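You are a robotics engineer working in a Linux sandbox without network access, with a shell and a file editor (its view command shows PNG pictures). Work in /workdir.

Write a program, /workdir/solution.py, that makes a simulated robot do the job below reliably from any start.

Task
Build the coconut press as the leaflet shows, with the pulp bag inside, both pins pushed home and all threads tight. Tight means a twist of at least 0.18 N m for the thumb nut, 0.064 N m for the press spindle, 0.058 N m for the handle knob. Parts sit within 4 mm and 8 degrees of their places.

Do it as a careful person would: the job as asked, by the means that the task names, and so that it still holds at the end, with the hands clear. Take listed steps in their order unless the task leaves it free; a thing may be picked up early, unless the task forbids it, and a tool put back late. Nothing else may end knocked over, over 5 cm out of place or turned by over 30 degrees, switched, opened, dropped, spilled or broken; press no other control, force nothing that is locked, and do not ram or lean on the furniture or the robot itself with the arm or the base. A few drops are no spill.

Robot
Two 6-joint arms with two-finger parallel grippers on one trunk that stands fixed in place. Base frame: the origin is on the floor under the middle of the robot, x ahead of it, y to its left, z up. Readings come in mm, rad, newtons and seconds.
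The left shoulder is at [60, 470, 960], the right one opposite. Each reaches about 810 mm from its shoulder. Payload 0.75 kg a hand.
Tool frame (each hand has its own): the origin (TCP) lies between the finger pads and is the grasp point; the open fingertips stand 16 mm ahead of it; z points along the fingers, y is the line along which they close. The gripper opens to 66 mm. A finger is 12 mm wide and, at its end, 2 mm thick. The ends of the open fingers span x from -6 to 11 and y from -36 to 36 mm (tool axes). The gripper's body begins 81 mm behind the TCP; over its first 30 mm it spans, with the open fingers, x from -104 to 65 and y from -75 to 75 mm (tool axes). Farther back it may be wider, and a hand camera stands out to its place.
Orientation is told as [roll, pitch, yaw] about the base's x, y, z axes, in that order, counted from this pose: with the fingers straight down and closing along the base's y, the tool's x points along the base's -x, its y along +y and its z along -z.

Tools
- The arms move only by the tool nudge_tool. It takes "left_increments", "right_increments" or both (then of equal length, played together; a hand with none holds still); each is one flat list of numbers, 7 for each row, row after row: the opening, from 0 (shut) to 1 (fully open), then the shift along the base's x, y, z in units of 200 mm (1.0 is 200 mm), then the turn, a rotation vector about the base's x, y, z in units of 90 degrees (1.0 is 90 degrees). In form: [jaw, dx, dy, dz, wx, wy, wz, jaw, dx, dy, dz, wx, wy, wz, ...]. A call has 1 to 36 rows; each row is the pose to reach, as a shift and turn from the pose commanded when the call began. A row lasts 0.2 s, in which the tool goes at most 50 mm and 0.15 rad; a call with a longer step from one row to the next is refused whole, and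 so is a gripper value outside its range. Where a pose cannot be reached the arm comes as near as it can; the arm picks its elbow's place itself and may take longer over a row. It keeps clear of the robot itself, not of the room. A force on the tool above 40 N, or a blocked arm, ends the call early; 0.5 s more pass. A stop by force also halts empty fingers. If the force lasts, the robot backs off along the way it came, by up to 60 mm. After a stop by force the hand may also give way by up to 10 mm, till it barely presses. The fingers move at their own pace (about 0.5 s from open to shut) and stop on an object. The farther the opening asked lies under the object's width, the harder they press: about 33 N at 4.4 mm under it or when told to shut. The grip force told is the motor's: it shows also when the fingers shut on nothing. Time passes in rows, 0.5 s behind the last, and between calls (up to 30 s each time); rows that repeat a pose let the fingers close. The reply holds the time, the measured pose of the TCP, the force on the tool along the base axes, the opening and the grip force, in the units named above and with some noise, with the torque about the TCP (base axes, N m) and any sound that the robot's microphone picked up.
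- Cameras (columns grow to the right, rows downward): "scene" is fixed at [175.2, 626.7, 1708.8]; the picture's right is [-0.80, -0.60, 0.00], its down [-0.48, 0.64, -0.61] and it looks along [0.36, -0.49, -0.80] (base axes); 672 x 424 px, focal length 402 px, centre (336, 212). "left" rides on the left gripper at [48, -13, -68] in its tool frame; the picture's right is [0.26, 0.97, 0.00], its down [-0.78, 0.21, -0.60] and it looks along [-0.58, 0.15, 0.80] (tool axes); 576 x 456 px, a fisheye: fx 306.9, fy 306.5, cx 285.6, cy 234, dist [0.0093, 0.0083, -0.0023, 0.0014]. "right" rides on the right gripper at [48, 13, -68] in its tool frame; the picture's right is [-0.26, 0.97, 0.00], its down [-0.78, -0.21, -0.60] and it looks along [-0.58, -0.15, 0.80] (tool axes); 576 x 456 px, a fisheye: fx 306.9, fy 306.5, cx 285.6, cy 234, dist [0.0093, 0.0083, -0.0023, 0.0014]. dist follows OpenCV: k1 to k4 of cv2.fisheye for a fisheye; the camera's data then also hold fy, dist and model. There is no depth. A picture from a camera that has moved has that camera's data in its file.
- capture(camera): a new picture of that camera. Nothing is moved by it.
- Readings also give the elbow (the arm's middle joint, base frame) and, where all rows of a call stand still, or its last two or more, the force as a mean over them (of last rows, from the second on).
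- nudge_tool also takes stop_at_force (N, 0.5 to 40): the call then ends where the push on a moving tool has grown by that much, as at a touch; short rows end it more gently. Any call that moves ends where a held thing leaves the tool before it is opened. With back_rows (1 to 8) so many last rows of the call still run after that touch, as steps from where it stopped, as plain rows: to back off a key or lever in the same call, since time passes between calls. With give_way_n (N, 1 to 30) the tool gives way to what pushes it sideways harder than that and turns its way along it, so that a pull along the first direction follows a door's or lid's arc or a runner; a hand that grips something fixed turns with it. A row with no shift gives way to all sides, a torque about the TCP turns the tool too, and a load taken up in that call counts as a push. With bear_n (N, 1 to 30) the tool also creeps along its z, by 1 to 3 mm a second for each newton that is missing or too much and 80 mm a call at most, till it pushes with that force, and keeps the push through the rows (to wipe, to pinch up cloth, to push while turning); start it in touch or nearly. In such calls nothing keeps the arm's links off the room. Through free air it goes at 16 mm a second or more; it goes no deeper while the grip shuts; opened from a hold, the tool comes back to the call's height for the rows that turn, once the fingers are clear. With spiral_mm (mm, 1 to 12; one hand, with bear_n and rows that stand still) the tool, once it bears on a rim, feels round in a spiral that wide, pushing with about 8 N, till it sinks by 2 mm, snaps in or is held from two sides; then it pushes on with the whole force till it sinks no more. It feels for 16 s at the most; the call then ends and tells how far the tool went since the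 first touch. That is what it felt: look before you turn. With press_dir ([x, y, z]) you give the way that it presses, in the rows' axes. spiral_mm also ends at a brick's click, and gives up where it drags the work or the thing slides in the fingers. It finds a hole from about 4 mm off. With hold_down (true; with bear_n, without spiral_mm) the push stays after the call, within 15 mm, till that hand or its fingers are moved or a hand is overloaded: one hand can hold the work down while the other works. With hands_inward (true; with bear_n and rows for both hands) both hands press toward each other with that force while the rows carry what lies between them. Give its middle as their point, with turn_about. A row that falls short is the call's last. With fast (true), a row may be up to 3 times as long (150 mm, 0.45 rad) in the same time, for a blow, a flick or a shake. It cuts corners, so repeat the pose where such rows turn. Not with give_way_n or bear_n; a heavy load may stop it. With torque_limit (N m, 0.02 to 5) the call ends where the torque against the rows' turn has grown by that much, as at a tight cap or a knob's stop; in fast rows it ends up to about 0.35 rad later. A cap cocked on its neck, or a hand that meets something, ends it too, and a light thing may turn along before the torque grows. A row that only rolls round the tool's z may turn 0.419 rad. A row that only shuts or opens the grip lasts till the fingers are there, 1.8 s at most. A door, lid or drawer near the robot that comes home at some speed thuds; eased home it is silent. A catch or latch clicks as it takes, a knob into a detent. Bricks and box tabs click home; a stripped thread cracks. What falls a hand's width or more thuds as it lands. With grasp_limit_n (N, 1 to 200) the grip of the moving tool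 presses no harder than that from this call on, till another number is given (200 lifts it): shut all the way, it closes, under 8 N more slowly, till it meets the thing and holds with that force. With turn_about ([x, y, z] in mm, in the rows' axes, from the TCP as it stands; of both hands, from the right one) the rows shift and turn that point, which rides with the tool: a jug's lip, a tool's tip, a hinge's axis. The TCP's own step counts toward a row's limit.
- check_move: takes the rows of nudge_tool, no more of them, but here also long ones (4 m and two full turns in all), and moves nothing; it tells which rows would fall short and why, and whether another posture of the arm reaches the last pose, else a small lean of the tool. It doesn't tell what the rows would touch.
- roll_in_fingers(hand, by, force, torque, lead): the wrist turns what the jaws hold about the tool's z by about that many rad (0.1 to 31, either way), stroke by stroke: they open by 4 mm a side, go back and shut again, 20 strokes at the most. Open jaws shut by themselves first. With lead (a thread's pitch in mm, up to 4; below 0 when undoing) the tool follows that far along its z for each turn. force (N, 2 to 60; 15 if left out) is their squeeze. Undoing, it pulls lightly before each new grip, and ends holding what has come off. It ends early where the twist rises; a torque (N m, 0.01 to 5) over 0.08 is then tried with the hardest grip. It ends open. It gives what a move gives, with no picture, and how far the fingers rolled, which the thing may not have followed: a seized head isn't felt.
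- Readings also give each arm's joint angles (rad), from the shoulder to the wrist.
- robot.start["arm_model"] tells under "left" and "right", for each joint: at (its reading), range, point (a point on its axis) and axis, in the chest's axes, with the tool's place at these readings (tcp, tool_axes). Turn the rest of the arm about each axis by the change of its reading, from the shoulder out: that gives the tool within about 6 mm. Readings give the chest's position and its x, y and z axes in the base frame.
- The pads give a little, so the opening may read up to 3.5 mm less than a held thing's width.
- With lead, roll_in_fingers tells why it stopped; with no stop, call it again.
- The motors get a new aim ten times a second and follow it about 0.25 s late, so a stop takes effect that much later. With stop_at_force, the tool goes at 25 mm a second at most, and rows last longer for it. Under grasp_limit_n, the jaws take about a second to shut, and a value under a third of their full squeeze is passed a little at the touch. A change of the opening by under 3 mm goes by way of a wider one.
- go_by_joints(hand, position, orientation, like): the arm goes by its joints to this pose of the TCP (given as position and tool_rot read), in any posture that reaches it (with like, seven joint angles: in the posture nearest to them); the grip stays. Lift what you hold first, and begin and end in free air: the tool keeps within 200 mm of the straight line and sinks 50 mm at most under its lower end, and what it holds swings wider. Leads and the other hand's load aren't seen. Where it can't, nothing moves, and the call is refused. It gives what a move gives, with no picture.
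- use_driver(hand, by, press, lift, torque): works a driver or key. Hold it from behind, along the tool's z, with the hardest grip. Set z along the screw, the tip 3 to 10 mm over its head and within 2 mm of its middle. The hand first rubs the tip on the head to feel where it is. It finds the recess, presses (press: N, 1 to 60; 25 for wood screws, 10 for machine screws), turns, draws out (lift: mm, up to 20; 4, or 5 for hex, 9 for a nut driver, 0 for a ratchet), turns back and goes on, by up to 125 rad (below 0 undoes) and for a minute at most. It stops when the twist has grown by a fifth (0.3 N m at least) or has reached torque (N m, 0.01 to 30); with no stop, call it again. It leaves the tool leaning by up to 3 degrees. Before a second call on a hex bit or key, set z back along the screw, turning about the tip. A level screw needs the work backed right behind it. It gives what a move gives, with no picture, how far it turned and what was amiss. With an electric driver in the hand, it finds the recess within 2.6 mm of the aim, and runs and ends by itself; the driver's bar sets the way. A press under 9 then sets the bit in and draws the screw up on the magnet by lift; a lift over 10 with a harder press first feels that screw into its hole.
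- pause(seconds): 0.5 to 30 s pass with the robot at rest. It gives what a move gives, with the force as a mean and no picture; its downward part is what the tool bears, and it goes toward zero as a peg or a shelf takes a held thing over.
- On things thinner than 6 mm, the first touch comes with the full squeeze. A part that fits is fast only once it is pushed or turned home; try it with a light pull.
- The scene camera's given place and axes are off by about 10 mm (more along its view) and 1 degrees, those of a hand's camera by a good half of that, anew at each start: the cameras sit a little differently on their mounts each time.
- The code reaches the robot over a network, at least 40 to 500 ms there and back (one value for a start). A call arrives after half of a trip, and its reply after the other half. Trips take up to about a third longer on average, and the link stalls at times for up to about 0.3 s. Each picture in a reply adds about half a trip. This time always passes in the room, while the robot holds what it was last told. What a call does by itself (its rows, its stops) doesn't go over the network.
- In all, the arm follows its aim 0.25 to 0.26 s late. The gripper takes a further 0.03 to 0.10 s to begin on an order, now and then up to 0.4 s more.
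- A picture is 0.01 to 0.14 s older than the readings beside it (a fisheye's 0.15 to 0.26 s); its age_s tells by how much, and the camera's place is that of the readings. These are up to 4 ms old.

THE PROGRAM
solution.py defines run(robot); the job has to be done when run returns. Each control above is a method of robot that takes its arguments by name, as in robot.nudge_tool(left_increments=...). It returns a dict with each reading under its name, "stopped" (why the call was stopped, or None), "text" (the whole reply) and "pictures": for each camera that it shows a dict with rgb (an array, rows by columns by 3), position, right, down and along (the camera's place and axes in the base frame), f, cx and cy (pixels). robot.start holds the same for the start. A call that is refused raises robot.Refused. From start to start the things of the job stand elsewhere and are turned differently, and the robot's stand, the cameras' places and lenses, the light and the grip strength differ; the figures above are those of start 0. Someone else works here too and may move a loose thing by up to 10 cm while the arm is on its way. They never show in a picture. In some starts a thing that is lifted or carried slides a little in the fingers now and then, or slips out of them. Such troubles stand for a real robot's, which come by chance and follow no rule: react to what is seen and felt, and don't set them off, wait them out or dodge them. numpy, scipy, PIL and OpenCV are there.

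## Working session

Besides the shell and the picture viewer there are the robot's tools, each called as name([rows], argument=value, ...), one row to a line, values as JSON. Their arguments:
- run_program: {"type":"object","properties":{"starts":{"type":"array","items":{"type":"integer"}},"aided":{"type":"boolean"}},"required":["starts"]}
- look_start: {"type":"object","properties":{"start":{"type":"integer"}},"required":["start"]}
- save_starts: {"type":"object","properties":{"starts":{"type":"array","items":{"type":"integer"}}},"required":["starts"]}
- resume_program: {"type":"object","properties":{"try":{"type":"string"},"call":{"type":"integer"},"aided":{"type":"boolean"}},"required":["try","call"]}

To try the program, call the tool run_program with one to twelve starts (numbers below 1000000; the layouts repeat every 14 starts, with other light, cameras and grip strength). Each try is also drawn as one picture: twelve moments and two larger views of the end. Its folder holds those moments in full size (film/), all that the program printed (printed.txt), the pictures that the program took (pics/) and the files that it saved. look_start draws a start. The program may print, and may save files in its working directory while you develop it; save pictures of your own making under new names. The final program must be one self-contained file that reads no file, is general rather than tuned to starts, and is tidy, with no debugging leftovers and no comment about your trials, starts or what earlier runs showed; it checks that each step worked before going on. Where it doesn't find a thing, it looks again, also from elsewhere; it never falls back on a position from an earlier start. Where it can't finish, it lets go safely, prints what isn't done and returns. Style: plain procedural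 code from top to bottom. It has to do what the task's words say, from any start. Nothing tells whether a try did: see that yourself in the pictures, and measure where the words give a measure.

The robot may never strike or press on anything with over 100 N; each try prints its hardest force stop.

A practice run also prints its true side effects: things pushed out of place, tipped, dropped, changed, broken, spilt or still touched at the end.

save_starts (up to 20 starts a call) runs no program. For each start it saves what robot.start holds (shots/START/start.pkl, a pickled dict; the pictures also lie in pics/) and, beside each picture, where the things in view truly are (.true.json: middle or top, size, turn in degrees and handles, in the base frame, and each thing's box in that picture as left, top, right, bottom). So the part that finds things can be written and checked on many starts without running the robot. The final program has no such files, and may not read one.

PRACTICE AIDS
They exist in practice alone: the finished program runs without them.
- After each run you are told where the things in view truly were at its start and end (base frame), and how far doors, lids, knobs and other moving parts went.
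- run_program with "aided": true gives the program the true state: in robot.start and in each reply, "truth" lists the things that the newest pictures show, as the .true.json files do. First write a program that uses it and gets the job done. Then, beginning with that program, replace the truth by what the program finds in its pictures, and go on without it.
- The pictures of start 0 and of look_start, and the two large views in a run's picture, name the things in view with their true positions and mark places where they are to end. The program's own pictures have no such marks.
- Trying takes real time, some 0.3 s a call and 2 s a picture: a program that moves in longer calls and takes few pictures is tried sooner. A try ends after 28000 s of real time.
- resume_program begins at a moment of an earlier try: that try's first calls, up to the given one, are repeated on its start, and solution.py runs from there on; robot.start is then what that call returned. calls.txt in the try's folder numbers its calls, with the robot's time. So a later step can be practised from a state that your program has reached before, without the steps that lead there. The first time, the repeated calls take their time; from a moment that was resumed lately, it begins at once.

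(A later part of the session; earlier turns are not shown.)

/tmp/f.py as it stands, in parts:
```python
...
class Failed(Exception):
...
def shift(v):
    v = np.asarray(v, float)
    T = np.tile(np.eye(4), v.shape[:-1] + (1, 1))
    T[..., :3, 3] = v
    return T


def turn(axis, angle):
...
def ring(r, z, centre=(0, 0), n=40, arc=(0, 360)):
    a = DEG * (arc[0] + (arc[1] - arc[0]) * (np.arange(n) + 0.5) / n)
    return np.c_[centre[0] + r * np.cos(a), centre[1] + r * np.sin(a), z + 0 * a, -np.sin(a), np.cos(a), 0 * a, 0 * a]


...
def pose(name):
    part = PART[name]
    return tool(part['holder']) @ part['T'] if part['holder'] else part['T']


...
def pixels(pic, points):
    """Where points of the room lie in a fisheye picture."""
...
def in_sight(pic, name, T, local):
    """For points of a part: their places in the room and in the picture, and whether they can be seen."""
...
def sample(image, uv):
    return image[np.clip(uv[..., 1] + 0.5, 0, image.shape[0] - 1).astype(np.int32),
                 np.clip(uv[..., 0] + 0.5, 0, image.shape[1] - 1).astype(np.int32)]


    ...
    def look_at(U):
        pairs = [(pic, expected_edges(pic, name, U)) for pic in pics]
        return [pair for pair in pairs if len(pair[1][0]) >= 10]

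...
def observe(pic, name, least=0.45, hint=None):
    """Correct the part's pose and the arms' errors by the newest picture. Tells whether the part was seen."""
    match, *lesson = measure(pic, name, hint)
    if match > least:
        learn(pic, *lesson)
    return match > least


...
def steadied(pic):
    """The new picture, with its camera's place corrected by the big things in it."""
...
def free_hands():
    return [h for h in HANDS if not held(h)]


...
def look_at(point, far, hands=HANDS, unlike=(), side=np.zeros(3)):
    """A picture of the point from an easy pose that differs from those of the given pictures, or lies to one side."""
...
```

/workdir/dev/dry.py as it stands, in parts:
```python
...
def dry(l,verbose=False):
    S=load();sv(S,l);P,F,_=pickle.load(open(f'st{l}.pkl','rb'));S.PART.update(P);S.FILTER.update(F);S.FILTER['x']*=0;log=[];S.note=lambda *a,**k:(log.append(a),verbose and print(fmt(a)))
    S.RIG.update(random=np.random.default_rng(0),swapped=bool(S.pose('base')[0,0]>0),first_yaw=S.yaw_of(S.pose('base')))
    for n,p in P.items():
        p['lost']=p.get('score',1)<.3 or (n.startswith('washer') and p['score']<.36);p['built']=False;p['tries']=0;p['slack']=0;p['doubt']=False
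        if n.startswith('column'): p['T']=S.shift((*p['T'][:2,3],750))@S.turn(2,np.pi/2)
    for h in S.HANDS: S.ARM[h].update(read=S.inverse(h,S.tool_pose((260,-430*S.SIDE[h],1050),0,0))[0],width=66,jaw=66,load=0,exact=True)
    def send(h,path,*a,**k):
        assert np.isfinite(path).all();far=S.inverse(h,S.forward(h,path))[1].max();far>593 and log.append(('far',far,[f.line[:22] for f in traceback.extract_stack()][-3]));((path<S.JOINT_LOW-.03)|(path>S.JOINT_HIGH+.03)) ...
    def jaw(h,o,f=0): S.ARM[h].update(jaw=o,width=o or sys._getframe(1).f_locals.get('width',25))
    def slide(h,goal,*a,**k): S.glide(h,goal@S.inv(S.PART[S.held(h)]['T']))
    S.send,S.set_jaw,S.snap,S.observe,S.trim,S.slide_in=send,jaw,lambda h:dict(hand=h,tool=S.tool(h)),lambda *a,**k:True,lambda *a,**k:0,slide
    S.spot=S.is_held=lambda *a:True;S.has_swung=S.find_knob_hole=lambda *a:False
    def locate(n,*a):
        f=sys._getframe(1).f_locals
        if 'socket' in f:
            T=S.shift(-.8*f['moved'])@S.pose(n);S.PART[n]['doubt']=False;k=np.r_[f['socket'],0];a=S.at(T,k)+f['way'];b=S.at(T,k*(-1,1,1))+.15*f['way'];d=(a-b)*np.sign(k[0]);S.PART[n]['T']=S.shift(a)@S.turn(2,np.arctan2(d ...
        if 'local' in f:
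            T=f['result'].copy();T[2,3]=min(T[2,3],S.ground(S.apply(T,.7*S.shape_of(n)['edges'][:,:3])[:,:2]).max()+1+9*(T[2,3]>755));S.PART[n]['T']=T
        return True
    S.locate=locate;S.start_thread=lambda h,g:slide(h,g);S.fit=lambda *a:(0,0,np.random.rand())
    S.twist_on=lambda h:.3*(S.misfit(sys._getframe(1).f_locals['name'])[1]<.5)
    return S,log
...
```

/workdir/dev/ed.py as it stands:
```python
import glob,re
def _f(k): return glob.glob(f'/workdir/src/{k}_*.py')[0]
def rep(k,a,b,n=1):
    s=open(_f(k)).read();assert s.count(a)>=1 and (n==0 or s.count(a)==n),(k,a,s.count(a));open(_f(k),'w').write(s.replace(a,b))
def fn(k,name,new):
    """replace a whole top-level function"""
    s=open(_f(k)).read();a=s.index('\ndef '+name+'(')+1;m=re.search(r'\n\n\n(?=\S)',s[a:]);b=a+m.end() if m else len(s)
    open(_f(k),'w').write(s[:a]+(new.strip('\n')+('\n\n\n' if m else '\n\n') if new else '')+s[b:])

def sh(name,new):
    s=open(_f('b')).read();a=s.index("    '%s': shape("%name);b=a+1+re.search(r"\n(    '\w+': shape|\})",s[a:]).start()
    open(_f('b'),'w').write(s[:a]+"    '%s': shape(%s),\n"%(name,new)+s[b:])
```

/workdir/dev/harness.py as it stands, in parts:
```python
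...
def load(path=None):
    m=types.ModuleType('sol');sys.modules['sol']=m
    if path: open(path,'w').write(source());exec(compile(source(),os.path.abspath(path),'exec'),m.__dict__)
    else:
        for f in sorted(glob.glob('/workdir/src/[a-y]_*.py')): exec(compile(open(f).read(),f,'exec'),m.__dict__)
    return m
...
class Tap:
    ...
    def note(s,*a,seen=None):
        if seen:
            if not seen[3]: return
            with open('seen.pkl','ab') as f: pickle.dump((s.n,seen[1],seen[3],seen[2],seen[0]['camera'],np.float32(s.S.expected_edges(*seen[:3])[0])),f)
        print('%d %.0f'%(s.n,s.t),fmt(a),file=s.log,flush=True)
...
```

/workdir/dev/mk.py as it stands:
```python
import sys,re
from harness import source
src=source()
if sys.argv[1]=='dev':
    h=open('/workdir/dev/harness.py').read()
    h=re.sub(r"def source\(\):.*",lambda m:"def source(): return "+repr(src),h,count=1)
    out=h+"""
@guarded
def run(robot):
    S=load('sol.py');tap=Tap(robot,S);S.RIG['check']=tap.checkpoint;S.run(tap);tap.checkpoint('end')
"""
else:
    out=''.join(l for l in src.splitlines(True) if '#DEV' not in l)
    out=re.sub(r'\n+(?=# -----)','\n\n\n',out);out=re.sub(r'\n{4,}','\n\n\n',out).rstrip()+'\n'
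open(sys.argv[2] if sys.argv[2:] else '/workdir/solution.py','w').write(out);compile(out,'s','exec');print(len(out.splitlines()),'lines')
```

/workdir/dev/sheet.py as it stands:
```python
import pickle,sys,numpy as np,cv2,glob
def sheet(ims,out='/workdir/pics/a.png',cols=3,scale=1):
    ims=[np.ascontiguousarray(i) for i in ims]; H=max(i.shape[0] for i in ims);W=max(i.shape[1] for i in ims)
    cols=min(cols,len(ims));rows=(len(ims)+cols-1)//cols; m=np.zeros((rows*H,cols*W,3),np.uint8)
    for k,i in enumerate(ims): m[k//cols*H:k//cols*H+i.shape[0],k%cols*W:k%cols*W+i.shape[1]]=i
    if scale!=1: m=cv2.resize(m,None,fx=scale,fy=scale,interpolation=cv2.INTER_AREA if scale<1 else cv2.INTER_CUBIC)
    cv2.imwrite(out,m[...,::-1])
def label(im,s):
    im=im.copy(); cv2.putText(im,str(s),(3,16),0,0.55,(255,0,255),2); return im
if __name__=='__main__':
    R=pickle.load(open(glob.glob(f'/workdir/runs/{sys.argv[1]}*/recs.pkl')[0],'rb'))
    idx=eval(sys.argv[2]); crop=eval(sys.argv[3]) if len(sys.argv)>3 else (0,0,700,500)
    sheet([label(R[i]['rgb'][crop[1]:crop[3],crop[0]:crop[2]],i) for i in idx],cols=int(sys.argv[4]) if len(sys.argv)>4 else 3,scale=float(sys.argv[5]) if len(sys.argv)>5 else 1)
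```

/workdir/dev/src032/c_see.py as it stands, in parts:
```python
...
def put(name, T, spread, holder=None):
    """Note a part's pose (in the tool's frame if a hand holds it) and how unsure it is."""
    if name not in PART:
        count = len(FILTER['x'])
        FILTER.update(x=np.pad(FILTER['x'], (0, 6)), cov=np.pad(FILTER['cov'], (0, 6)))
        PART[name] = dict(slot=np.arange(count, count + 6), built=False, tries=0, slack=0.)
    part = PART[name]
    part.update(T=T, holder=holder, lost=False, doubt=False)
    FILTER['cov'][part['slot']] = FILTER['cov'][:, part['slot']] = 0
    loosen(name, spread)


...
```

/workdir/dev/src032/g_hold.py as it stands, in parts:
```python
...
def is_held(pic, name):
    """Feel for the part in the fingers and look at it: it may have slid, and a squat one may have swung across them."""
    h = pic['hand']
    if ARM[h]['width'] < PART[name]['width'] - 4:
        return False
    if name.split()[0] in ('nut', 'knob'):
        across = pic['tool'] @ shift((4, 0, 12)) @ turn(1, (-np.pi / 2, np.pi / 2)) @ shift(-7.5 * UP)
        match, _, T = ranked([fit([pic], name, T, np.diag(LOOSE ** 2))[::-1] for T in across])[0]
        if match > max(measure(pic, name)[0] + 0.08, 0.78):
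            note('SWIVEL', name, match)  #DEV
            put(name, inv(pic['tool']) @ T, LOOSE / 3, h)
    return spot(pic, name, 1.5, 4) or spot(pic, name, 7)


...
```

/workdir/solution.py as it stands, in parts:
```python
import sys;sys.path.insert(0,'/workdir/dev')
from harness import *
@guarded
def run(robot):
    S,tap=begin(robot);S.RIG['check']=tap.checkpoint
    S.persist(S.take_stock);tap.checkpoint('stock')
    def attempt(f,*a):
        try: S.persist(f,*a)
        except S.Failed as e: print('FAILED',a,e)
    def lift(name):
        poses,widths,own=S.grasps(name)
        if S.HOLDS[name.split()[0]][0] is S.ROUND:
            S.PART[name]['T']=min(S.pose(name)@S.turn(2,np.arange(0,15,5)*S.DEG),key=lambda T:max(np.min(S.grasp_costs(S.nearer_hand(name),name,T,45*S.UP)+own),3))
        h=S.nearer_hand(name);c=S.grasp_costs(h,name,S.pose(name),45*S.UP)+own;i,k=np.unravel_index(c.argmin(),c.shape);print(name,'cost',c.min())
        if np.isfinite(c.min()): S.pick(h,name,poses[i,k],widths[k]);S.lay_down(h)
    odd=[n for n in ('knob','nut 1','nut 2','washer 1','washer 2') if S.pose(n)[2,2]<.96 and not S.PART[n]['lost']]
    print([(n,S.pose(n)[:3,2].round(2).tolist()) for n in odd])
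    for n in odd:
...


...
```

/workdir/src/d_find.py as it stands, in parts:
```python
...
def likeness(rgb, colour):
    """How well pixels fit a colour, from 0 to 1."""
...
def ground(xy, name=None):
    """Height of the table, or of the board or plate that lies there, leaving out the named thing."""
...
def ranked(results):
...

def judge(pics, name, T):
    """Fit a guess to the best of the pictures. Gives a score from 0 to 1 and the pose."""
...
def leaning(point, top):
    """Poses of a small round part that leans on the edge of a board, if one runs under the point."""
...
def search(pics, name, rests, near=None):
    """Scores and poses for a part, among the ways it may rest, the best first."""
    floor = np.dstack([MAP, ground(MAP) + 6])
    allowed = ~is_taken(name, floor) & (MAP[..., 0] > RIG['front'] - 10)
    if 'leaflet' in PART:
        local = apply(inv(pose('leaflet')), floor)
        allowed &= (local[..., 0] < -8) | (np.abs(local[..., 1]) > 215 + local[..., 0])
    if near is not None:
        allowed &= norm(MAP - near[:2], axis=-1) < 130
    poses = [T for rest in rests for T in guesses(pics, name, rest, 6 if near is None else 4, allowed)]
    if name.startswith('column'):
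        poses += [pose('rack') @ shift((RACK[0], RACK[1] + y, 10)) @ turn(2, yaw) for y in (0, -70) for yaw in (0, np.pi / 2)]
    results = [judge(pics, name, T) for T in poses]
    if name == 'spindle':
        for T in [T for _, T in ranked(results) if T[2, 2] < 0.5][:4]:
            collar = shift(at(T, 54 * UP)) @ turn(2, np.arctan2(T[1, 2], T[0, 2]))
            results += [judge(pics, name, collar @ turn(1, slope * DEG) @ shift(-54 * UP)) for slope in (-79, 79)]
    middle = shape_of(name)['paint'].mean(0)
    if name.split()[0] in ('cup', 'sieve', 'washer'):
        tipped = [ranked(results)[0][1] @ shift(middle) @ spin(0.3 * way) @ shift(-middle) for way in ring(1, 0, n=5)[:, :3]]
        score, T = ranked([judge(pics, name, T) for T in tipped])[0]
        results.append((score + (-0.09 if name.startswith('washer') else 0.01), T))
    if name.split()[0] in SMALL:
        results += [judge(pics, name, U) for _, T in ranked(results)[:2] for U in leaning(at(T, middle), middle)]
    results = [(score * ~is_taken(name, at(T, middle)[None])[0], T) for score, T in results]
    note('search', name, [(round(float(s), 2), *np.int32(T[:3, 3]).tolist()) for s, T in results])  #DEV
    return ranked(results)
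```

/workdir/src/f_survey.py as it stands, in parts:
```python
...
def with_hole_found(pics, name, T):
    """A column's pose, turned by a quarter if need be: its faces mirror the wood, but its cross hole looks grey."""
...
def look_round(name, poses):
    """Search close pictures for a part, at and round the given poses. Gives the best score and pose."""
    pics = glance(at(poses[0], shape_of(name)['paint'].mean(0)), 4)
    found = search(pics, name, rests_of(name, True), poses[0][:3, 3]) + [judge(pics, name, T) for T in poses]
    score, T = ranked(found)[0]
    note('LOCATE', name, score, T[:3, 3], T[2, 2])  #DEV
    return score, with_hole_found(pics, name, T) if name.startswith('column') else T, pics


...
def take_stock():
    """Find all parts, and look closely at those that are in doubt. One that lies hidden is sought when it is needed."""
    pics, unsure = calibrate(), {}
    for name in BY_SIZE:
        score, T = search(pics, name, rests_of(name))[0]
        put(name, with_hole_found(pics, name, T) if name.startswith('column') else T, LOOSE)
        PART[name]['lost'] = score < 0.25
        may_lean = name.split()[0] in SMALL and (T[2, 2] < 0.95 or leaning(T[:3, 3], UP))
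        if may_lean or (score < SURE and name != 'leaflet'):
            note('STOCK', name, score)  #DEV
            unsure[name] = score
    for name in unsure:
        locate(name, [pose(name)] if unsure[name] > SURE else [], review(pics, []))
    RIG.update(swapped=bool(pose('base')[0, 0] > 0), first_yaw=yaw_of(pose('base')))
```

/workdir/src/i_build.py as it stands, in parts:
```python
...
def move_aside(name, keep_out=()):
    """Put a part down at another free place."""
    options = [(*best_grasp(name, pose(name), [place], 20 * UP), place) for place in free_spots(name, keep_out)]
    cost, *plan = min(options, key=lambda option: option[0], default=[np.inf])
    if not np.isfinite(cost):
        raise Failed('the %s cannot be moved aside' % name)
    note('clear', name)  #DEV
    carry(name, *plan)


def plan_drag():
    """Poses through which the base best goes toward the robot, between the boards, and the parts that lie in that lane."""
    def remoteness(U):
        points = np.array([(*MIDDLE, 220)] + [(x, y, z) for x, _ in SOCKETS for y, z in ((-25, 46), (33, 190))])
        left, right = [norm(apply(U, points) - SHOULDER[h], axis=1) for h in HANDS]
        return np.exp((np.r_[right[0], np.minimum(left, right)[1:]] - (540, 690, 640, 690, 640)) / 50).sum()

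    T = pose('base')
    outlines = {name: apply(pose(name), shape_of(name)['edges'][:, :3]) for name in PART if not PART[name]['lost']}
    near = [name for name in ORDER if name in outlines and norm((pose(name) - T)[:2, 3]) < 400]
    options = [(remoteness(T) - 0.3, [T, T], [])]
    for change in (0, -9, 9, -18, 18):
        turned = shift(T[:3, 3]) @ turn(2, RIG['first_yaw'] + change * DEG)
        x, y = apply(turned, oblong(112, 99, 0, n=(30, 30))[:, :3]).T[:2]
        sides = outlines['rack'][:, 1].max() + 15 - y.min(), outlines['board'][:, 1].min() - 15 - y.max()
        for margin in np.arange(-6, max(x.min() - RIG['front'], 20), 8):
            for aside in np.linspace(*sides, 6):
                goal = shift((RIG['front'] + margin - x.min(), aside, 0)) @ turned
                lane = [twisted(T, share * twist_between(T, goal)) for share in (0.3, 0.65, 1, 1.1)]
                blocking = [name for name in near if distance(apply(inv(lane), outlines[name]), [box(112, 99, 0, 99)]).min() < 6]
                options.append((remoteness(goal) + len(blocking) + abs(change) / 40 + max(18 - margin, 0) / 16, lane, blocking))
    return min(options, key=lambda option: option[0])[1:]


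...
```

```bash
cd /workdir/dev; python - <<'E'
from ed import *
fn('f','find_knob_hole','''
def with_axis_found(pics, T):
    """The knob's pose, with the axis that best explains how wide its red patch is in each direction."""
    centre, ways = at(T, 8 * UP), ring(1, 0, n=18, arc=(0, 180))[:, :2]
    yaws, tilts = np.reshape(np.meshgrid(np.arange(0, 360, 10), (0, 20, 35, 50, 90)), (2, -1)) * DEG
    poses = shift(centre) @ turn(2, yaws) @ turn(1, tilts) @ shift(-8 * UP)
    grid, errors = np.stack(np.meshgrid(*[np.linspace(-24, 24, 192)] * 2), -1), np.zeros(len(poses))
    for pic in pics:
        plane = np.linalg.svd([centre - pic['camera'][:3, 3]])[2][1:]
        view = cv2.remap(pic['rgb'], np.float32(pixels(pic, centre + grid @ plane)), None, cv2.INTER_LINEAR)
        patches = cv2.connectedComponents(np.uint8(likeness(view, 'red') > 0.5))[1]
        patch, cos = np.bincount(patches[76:116, 76:116].ravel()).argmax(), np.abs(poses[:, :3, 2] @ (ways @ plane).T)
        widths = 2.5 + 13.5 * cos + 21.5 * np.sqrt(np.maximum(1 - cos ** 2, 0))
        errors += (patch > 0) * np.minimum(np.std(np.ptp(grid[patches == patch] @ ways.T, axis=0) - widths, axis=1), 2)
    return fit(pics, 'knob', poses[errors.argmin()], np.diag([2.5, 2.5, 3, 0.02, 0.02, 0.02]) ** 2)[0]


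def find_knob_hole():
    """Look closely at both ends of a knob that lies on its side: the one with the hole has a spot in its middle."""
    def spottedness(T):
        total = 0
        for pic in pics:
            (_, inner, seen), (_, outer, _) = [in_sight(pic, 'knob', T, ring(r, -0.3, n=16)[:, :3]) for r in (1.3, 6.5)]
            contrast = np.ptp([np.median(np.log(sample(pic['rgb'], uv)[:, 0] + 8.)) for uv in (inner, outer)])
            eye = at(inv(T), pic['camera'][:3, 3])
            total += seen.all() * (contrast - 0.15) * (eye[2] / norm(eye)) ** 2
        return total

    pics = []
    for way in (1, -1):
        pics.append(steadied(look_at(at(pose('knob'), 8 * UP), 60, free_hands(), side=way * pose('knob')[:3, 2])))
        observe(pics[-1], 'knob')
    ends = [pose('knob'), pose('knob') @ shift(16 * UP) @ turn(0, np.pi)]
    note('KNOB HOLE', *map(spottedness, ends), ends[0][:3, 2])  #DEV
    PART['knob']['T'] = max(ends, key=spottedness)
''')
rep('f',"""    return score, with_hole_found(pics, name, T) if name.startswith('column') else T, pics
""","""    if name.startswith('column'):
        T = with_hole_found(pics, name, T)
    return score, with_axis_found(pics, T) if name == 'knob' else T, pics
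""")
rep('f',"""        may_lean = name.split()[0] in SMALL and (T[2, 2] < 0.95 or leaning(T[:3, 3], UP))
""","""        may_lean = name == 'knob' or (name.split()[0] in SMALL and (T[2, 2] < 0.95 or leaning(T[:3, 3], UP)))
""")
rep('d',"""    results = [(score * ~is_taken""","""    if name.split()[0] in ('nut', 'knob'):
        place = at(ranked(results)[0][1], middle / 2)[:2]
        lying = shift((*place, ground(place[None])[0])) @ turn(2, np.arange(0, 180, 20) * DEG) @ rests[-1]
        results += [judge(pics, name, T) for T in lying]
    results = [(score * ~is_taken""")
rep('c',"built=False, tries=0, slack=0.)","built=False, tries=0, moves=0, slack=0.)")
rep('i',"""                options.append((remoteness(goal) + len(blocking) + abs(change) / 40 + max(18 - margin, 0) / 16, lane, blocking))
""","""                bother = sum(4 ** PART[name]['moves'] for name in blocking) + abs(change) / 40 + max(18 - margin, 0) / 16
                options.append((remoteness(goal) + bother, lane, blocking))
""")
rep('i','''    """Put a part down at another free place."""
''','''    """Put a part down at another free place."""
    PART[name]['moves'] += 1
''')
E
sed -i "s/p\['tries'\]=0;/p['tries']=p['moves']=0;/" dry.py; sed -i 's/4600/4100/' harness.py
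cat > t8.py <<'E'
from off import *
S=load();S.note=lambda *a,**k:0
for run,c,name,P0,pics,st in pickle.load(open('kd.pkl','rb')):
    P,A,F=pickle.loads(st);S.PART.update(P);S.ARM.update(A);S.FILTER.update(F);S.RIG['front'],S.RIG['wall']=S.pose('rack')[:2,3]-(200,378);S.glance=lambda *a:pics
    sc,T,_=S.look_round(name,[S.shift(P0)]);print(run[4:],name,'%.2f'%sc,T[:3,2].round(1),S.at(T,8*S.UP).round(),end='; ')
it=iter(pics);S.look_at=lambda *a,**k:next(it);S.find_knob_hole();print('ok')
E
python t8.py; bash D
```

```text
70 nut 2 0.81 [0. 0. 1.] [ 689. -122.  759.]; 70 knob 0.57 [ 0. -1. -0.] [ 490. -105.  752.]; 70 knob 0.69 [ 0. -0.  1.] [391.  14. 749.]; 84 nut 2 0.82 [ 0. -0.  1.] [ 687. -125.  759.]; 84 knob 0.59 [-0. -1. -0.] [ 489. -107.  752.]; 84 knob 0.70 [-0. -0.  1.] [394.  11. 749.]; 76 knob 0.55 [ 0.  1. -0.] [ 567. -465.  753.]; 76 knob 0.55 [-0. -1.  0.] [ 568. -466.  753.]; 90 knob 0.54 [ 0.  1. -0.] [ 568. -464.  753.]; 90 knob 0.53 [ 0.5  0.9 -0. ] [ 437. -539.  751.]; 71 knob 0.73 [0.  0.6 0.8] [ 450. -114.  754.]; 71 washer 2 0.62 [ 0.  -0.8  0.6] [ 377. -411.  754.]; 71 knob 0.74 [-0.  0.  1.] [ 437. -532.  747.]; 71 washer 2 0.62 [0. 0. 1.] [ 441. -441.  749.]; 81 knob 0.74 [-0.6  0.   0.8] [ 390. -315.  754.]; 81 knob 0.65 [0. 0. 1.] [ 365. -240.  749.]; 81 knob 0.73 [-0.  0.  1.] [ 426. -530.  749.]; ok
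0 [490  16]6>7 x2['bag', 'washer 2', 'knob'] colu1:h6 cup:h8 DDDbar:p7 wash1:p7 nut1:c9p6/l40,75/l0,300/l35,120/l40,120 22
1 [417   2]-90>-88 x3['cup', 'bag', 'nut 1', 'knob'] colu1:h5^594travel(OTHER[h], view) DDbar:p8/l0,300/r0,300/l35,105/r40,105 31
2 [409   8]-87>-89 x3['bag'] colu2:h5 wash2:p9/r0,300 nut2:p6/l0,300/l30,105/l35,105 17
3 [406  14]-89>-90 x3['nut 2'] colu2:h5 pin2:h6 Dbar:p4/r0,300/l0,300/l40,135/l30,105 19
4 [439 -17]94>93 x3[] (spindle)pin1:p2 pin2:h11 bar:p6/r0,300/l0,300/r20,135/r30,135 20
5 [367   2]-91>-90 x3['cup', 'nut 1']/l0,300/r0,300/l30,135 Dhand:p4/l35,135^593travel(h, approach(h,  21
6 [388 -35]-3>-5 x2['washer 1', 'spindle']/r35,90/l0,300/r25,135/r30,135 23
7 [415   2]-90>-88 x3['sieve'] colu1:h6 bar:p6 wash1:p7/l0,300/r0,300/l30,105/l35,105 19
8 [440  11]-178>173 x2['sieve'] pin1:h7 DDDbar:p5/r40,90/r0,300/r35,135 hand:p7/r35,120 25
9 [432  15]3>0 x2['nut 1', 'knob'] colu1:h6 Dbar:p5/l35,90/l0,300/l25,150^595travel(h, approach(h, /l25,135 17
10 [410  10]-91>-89 x3['sieve', 'bag', 'nut 2'] colu1:h6 DDbar:p6/l0,300/r0,300/l35,120/l35,105 23
11 [480   7]-12>0 x3[] colu1:h8 cup:h8 pan:c4p2 DDbar:p6 wash1:p6/l45,75/l0,300/l35,120/l40,120 20
12 [372 -35]-89>-90 x3['disc']/r0,300/l0,300 spin:p10/r20,165^594travel(h, approach(h, /r20,135 19
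13 [390 -56]0>0 x3['sieve', 'nut 2'] cup:c4p2 Dbar:p4/r40,120/r0,300/r25,165^593travel(h, approach(h, /r20,135 29
```

```bash
cd /workdir/dev; python mk.py dev; rm -rf src035; cp -r ../src src035
```

```text
114 lines
```

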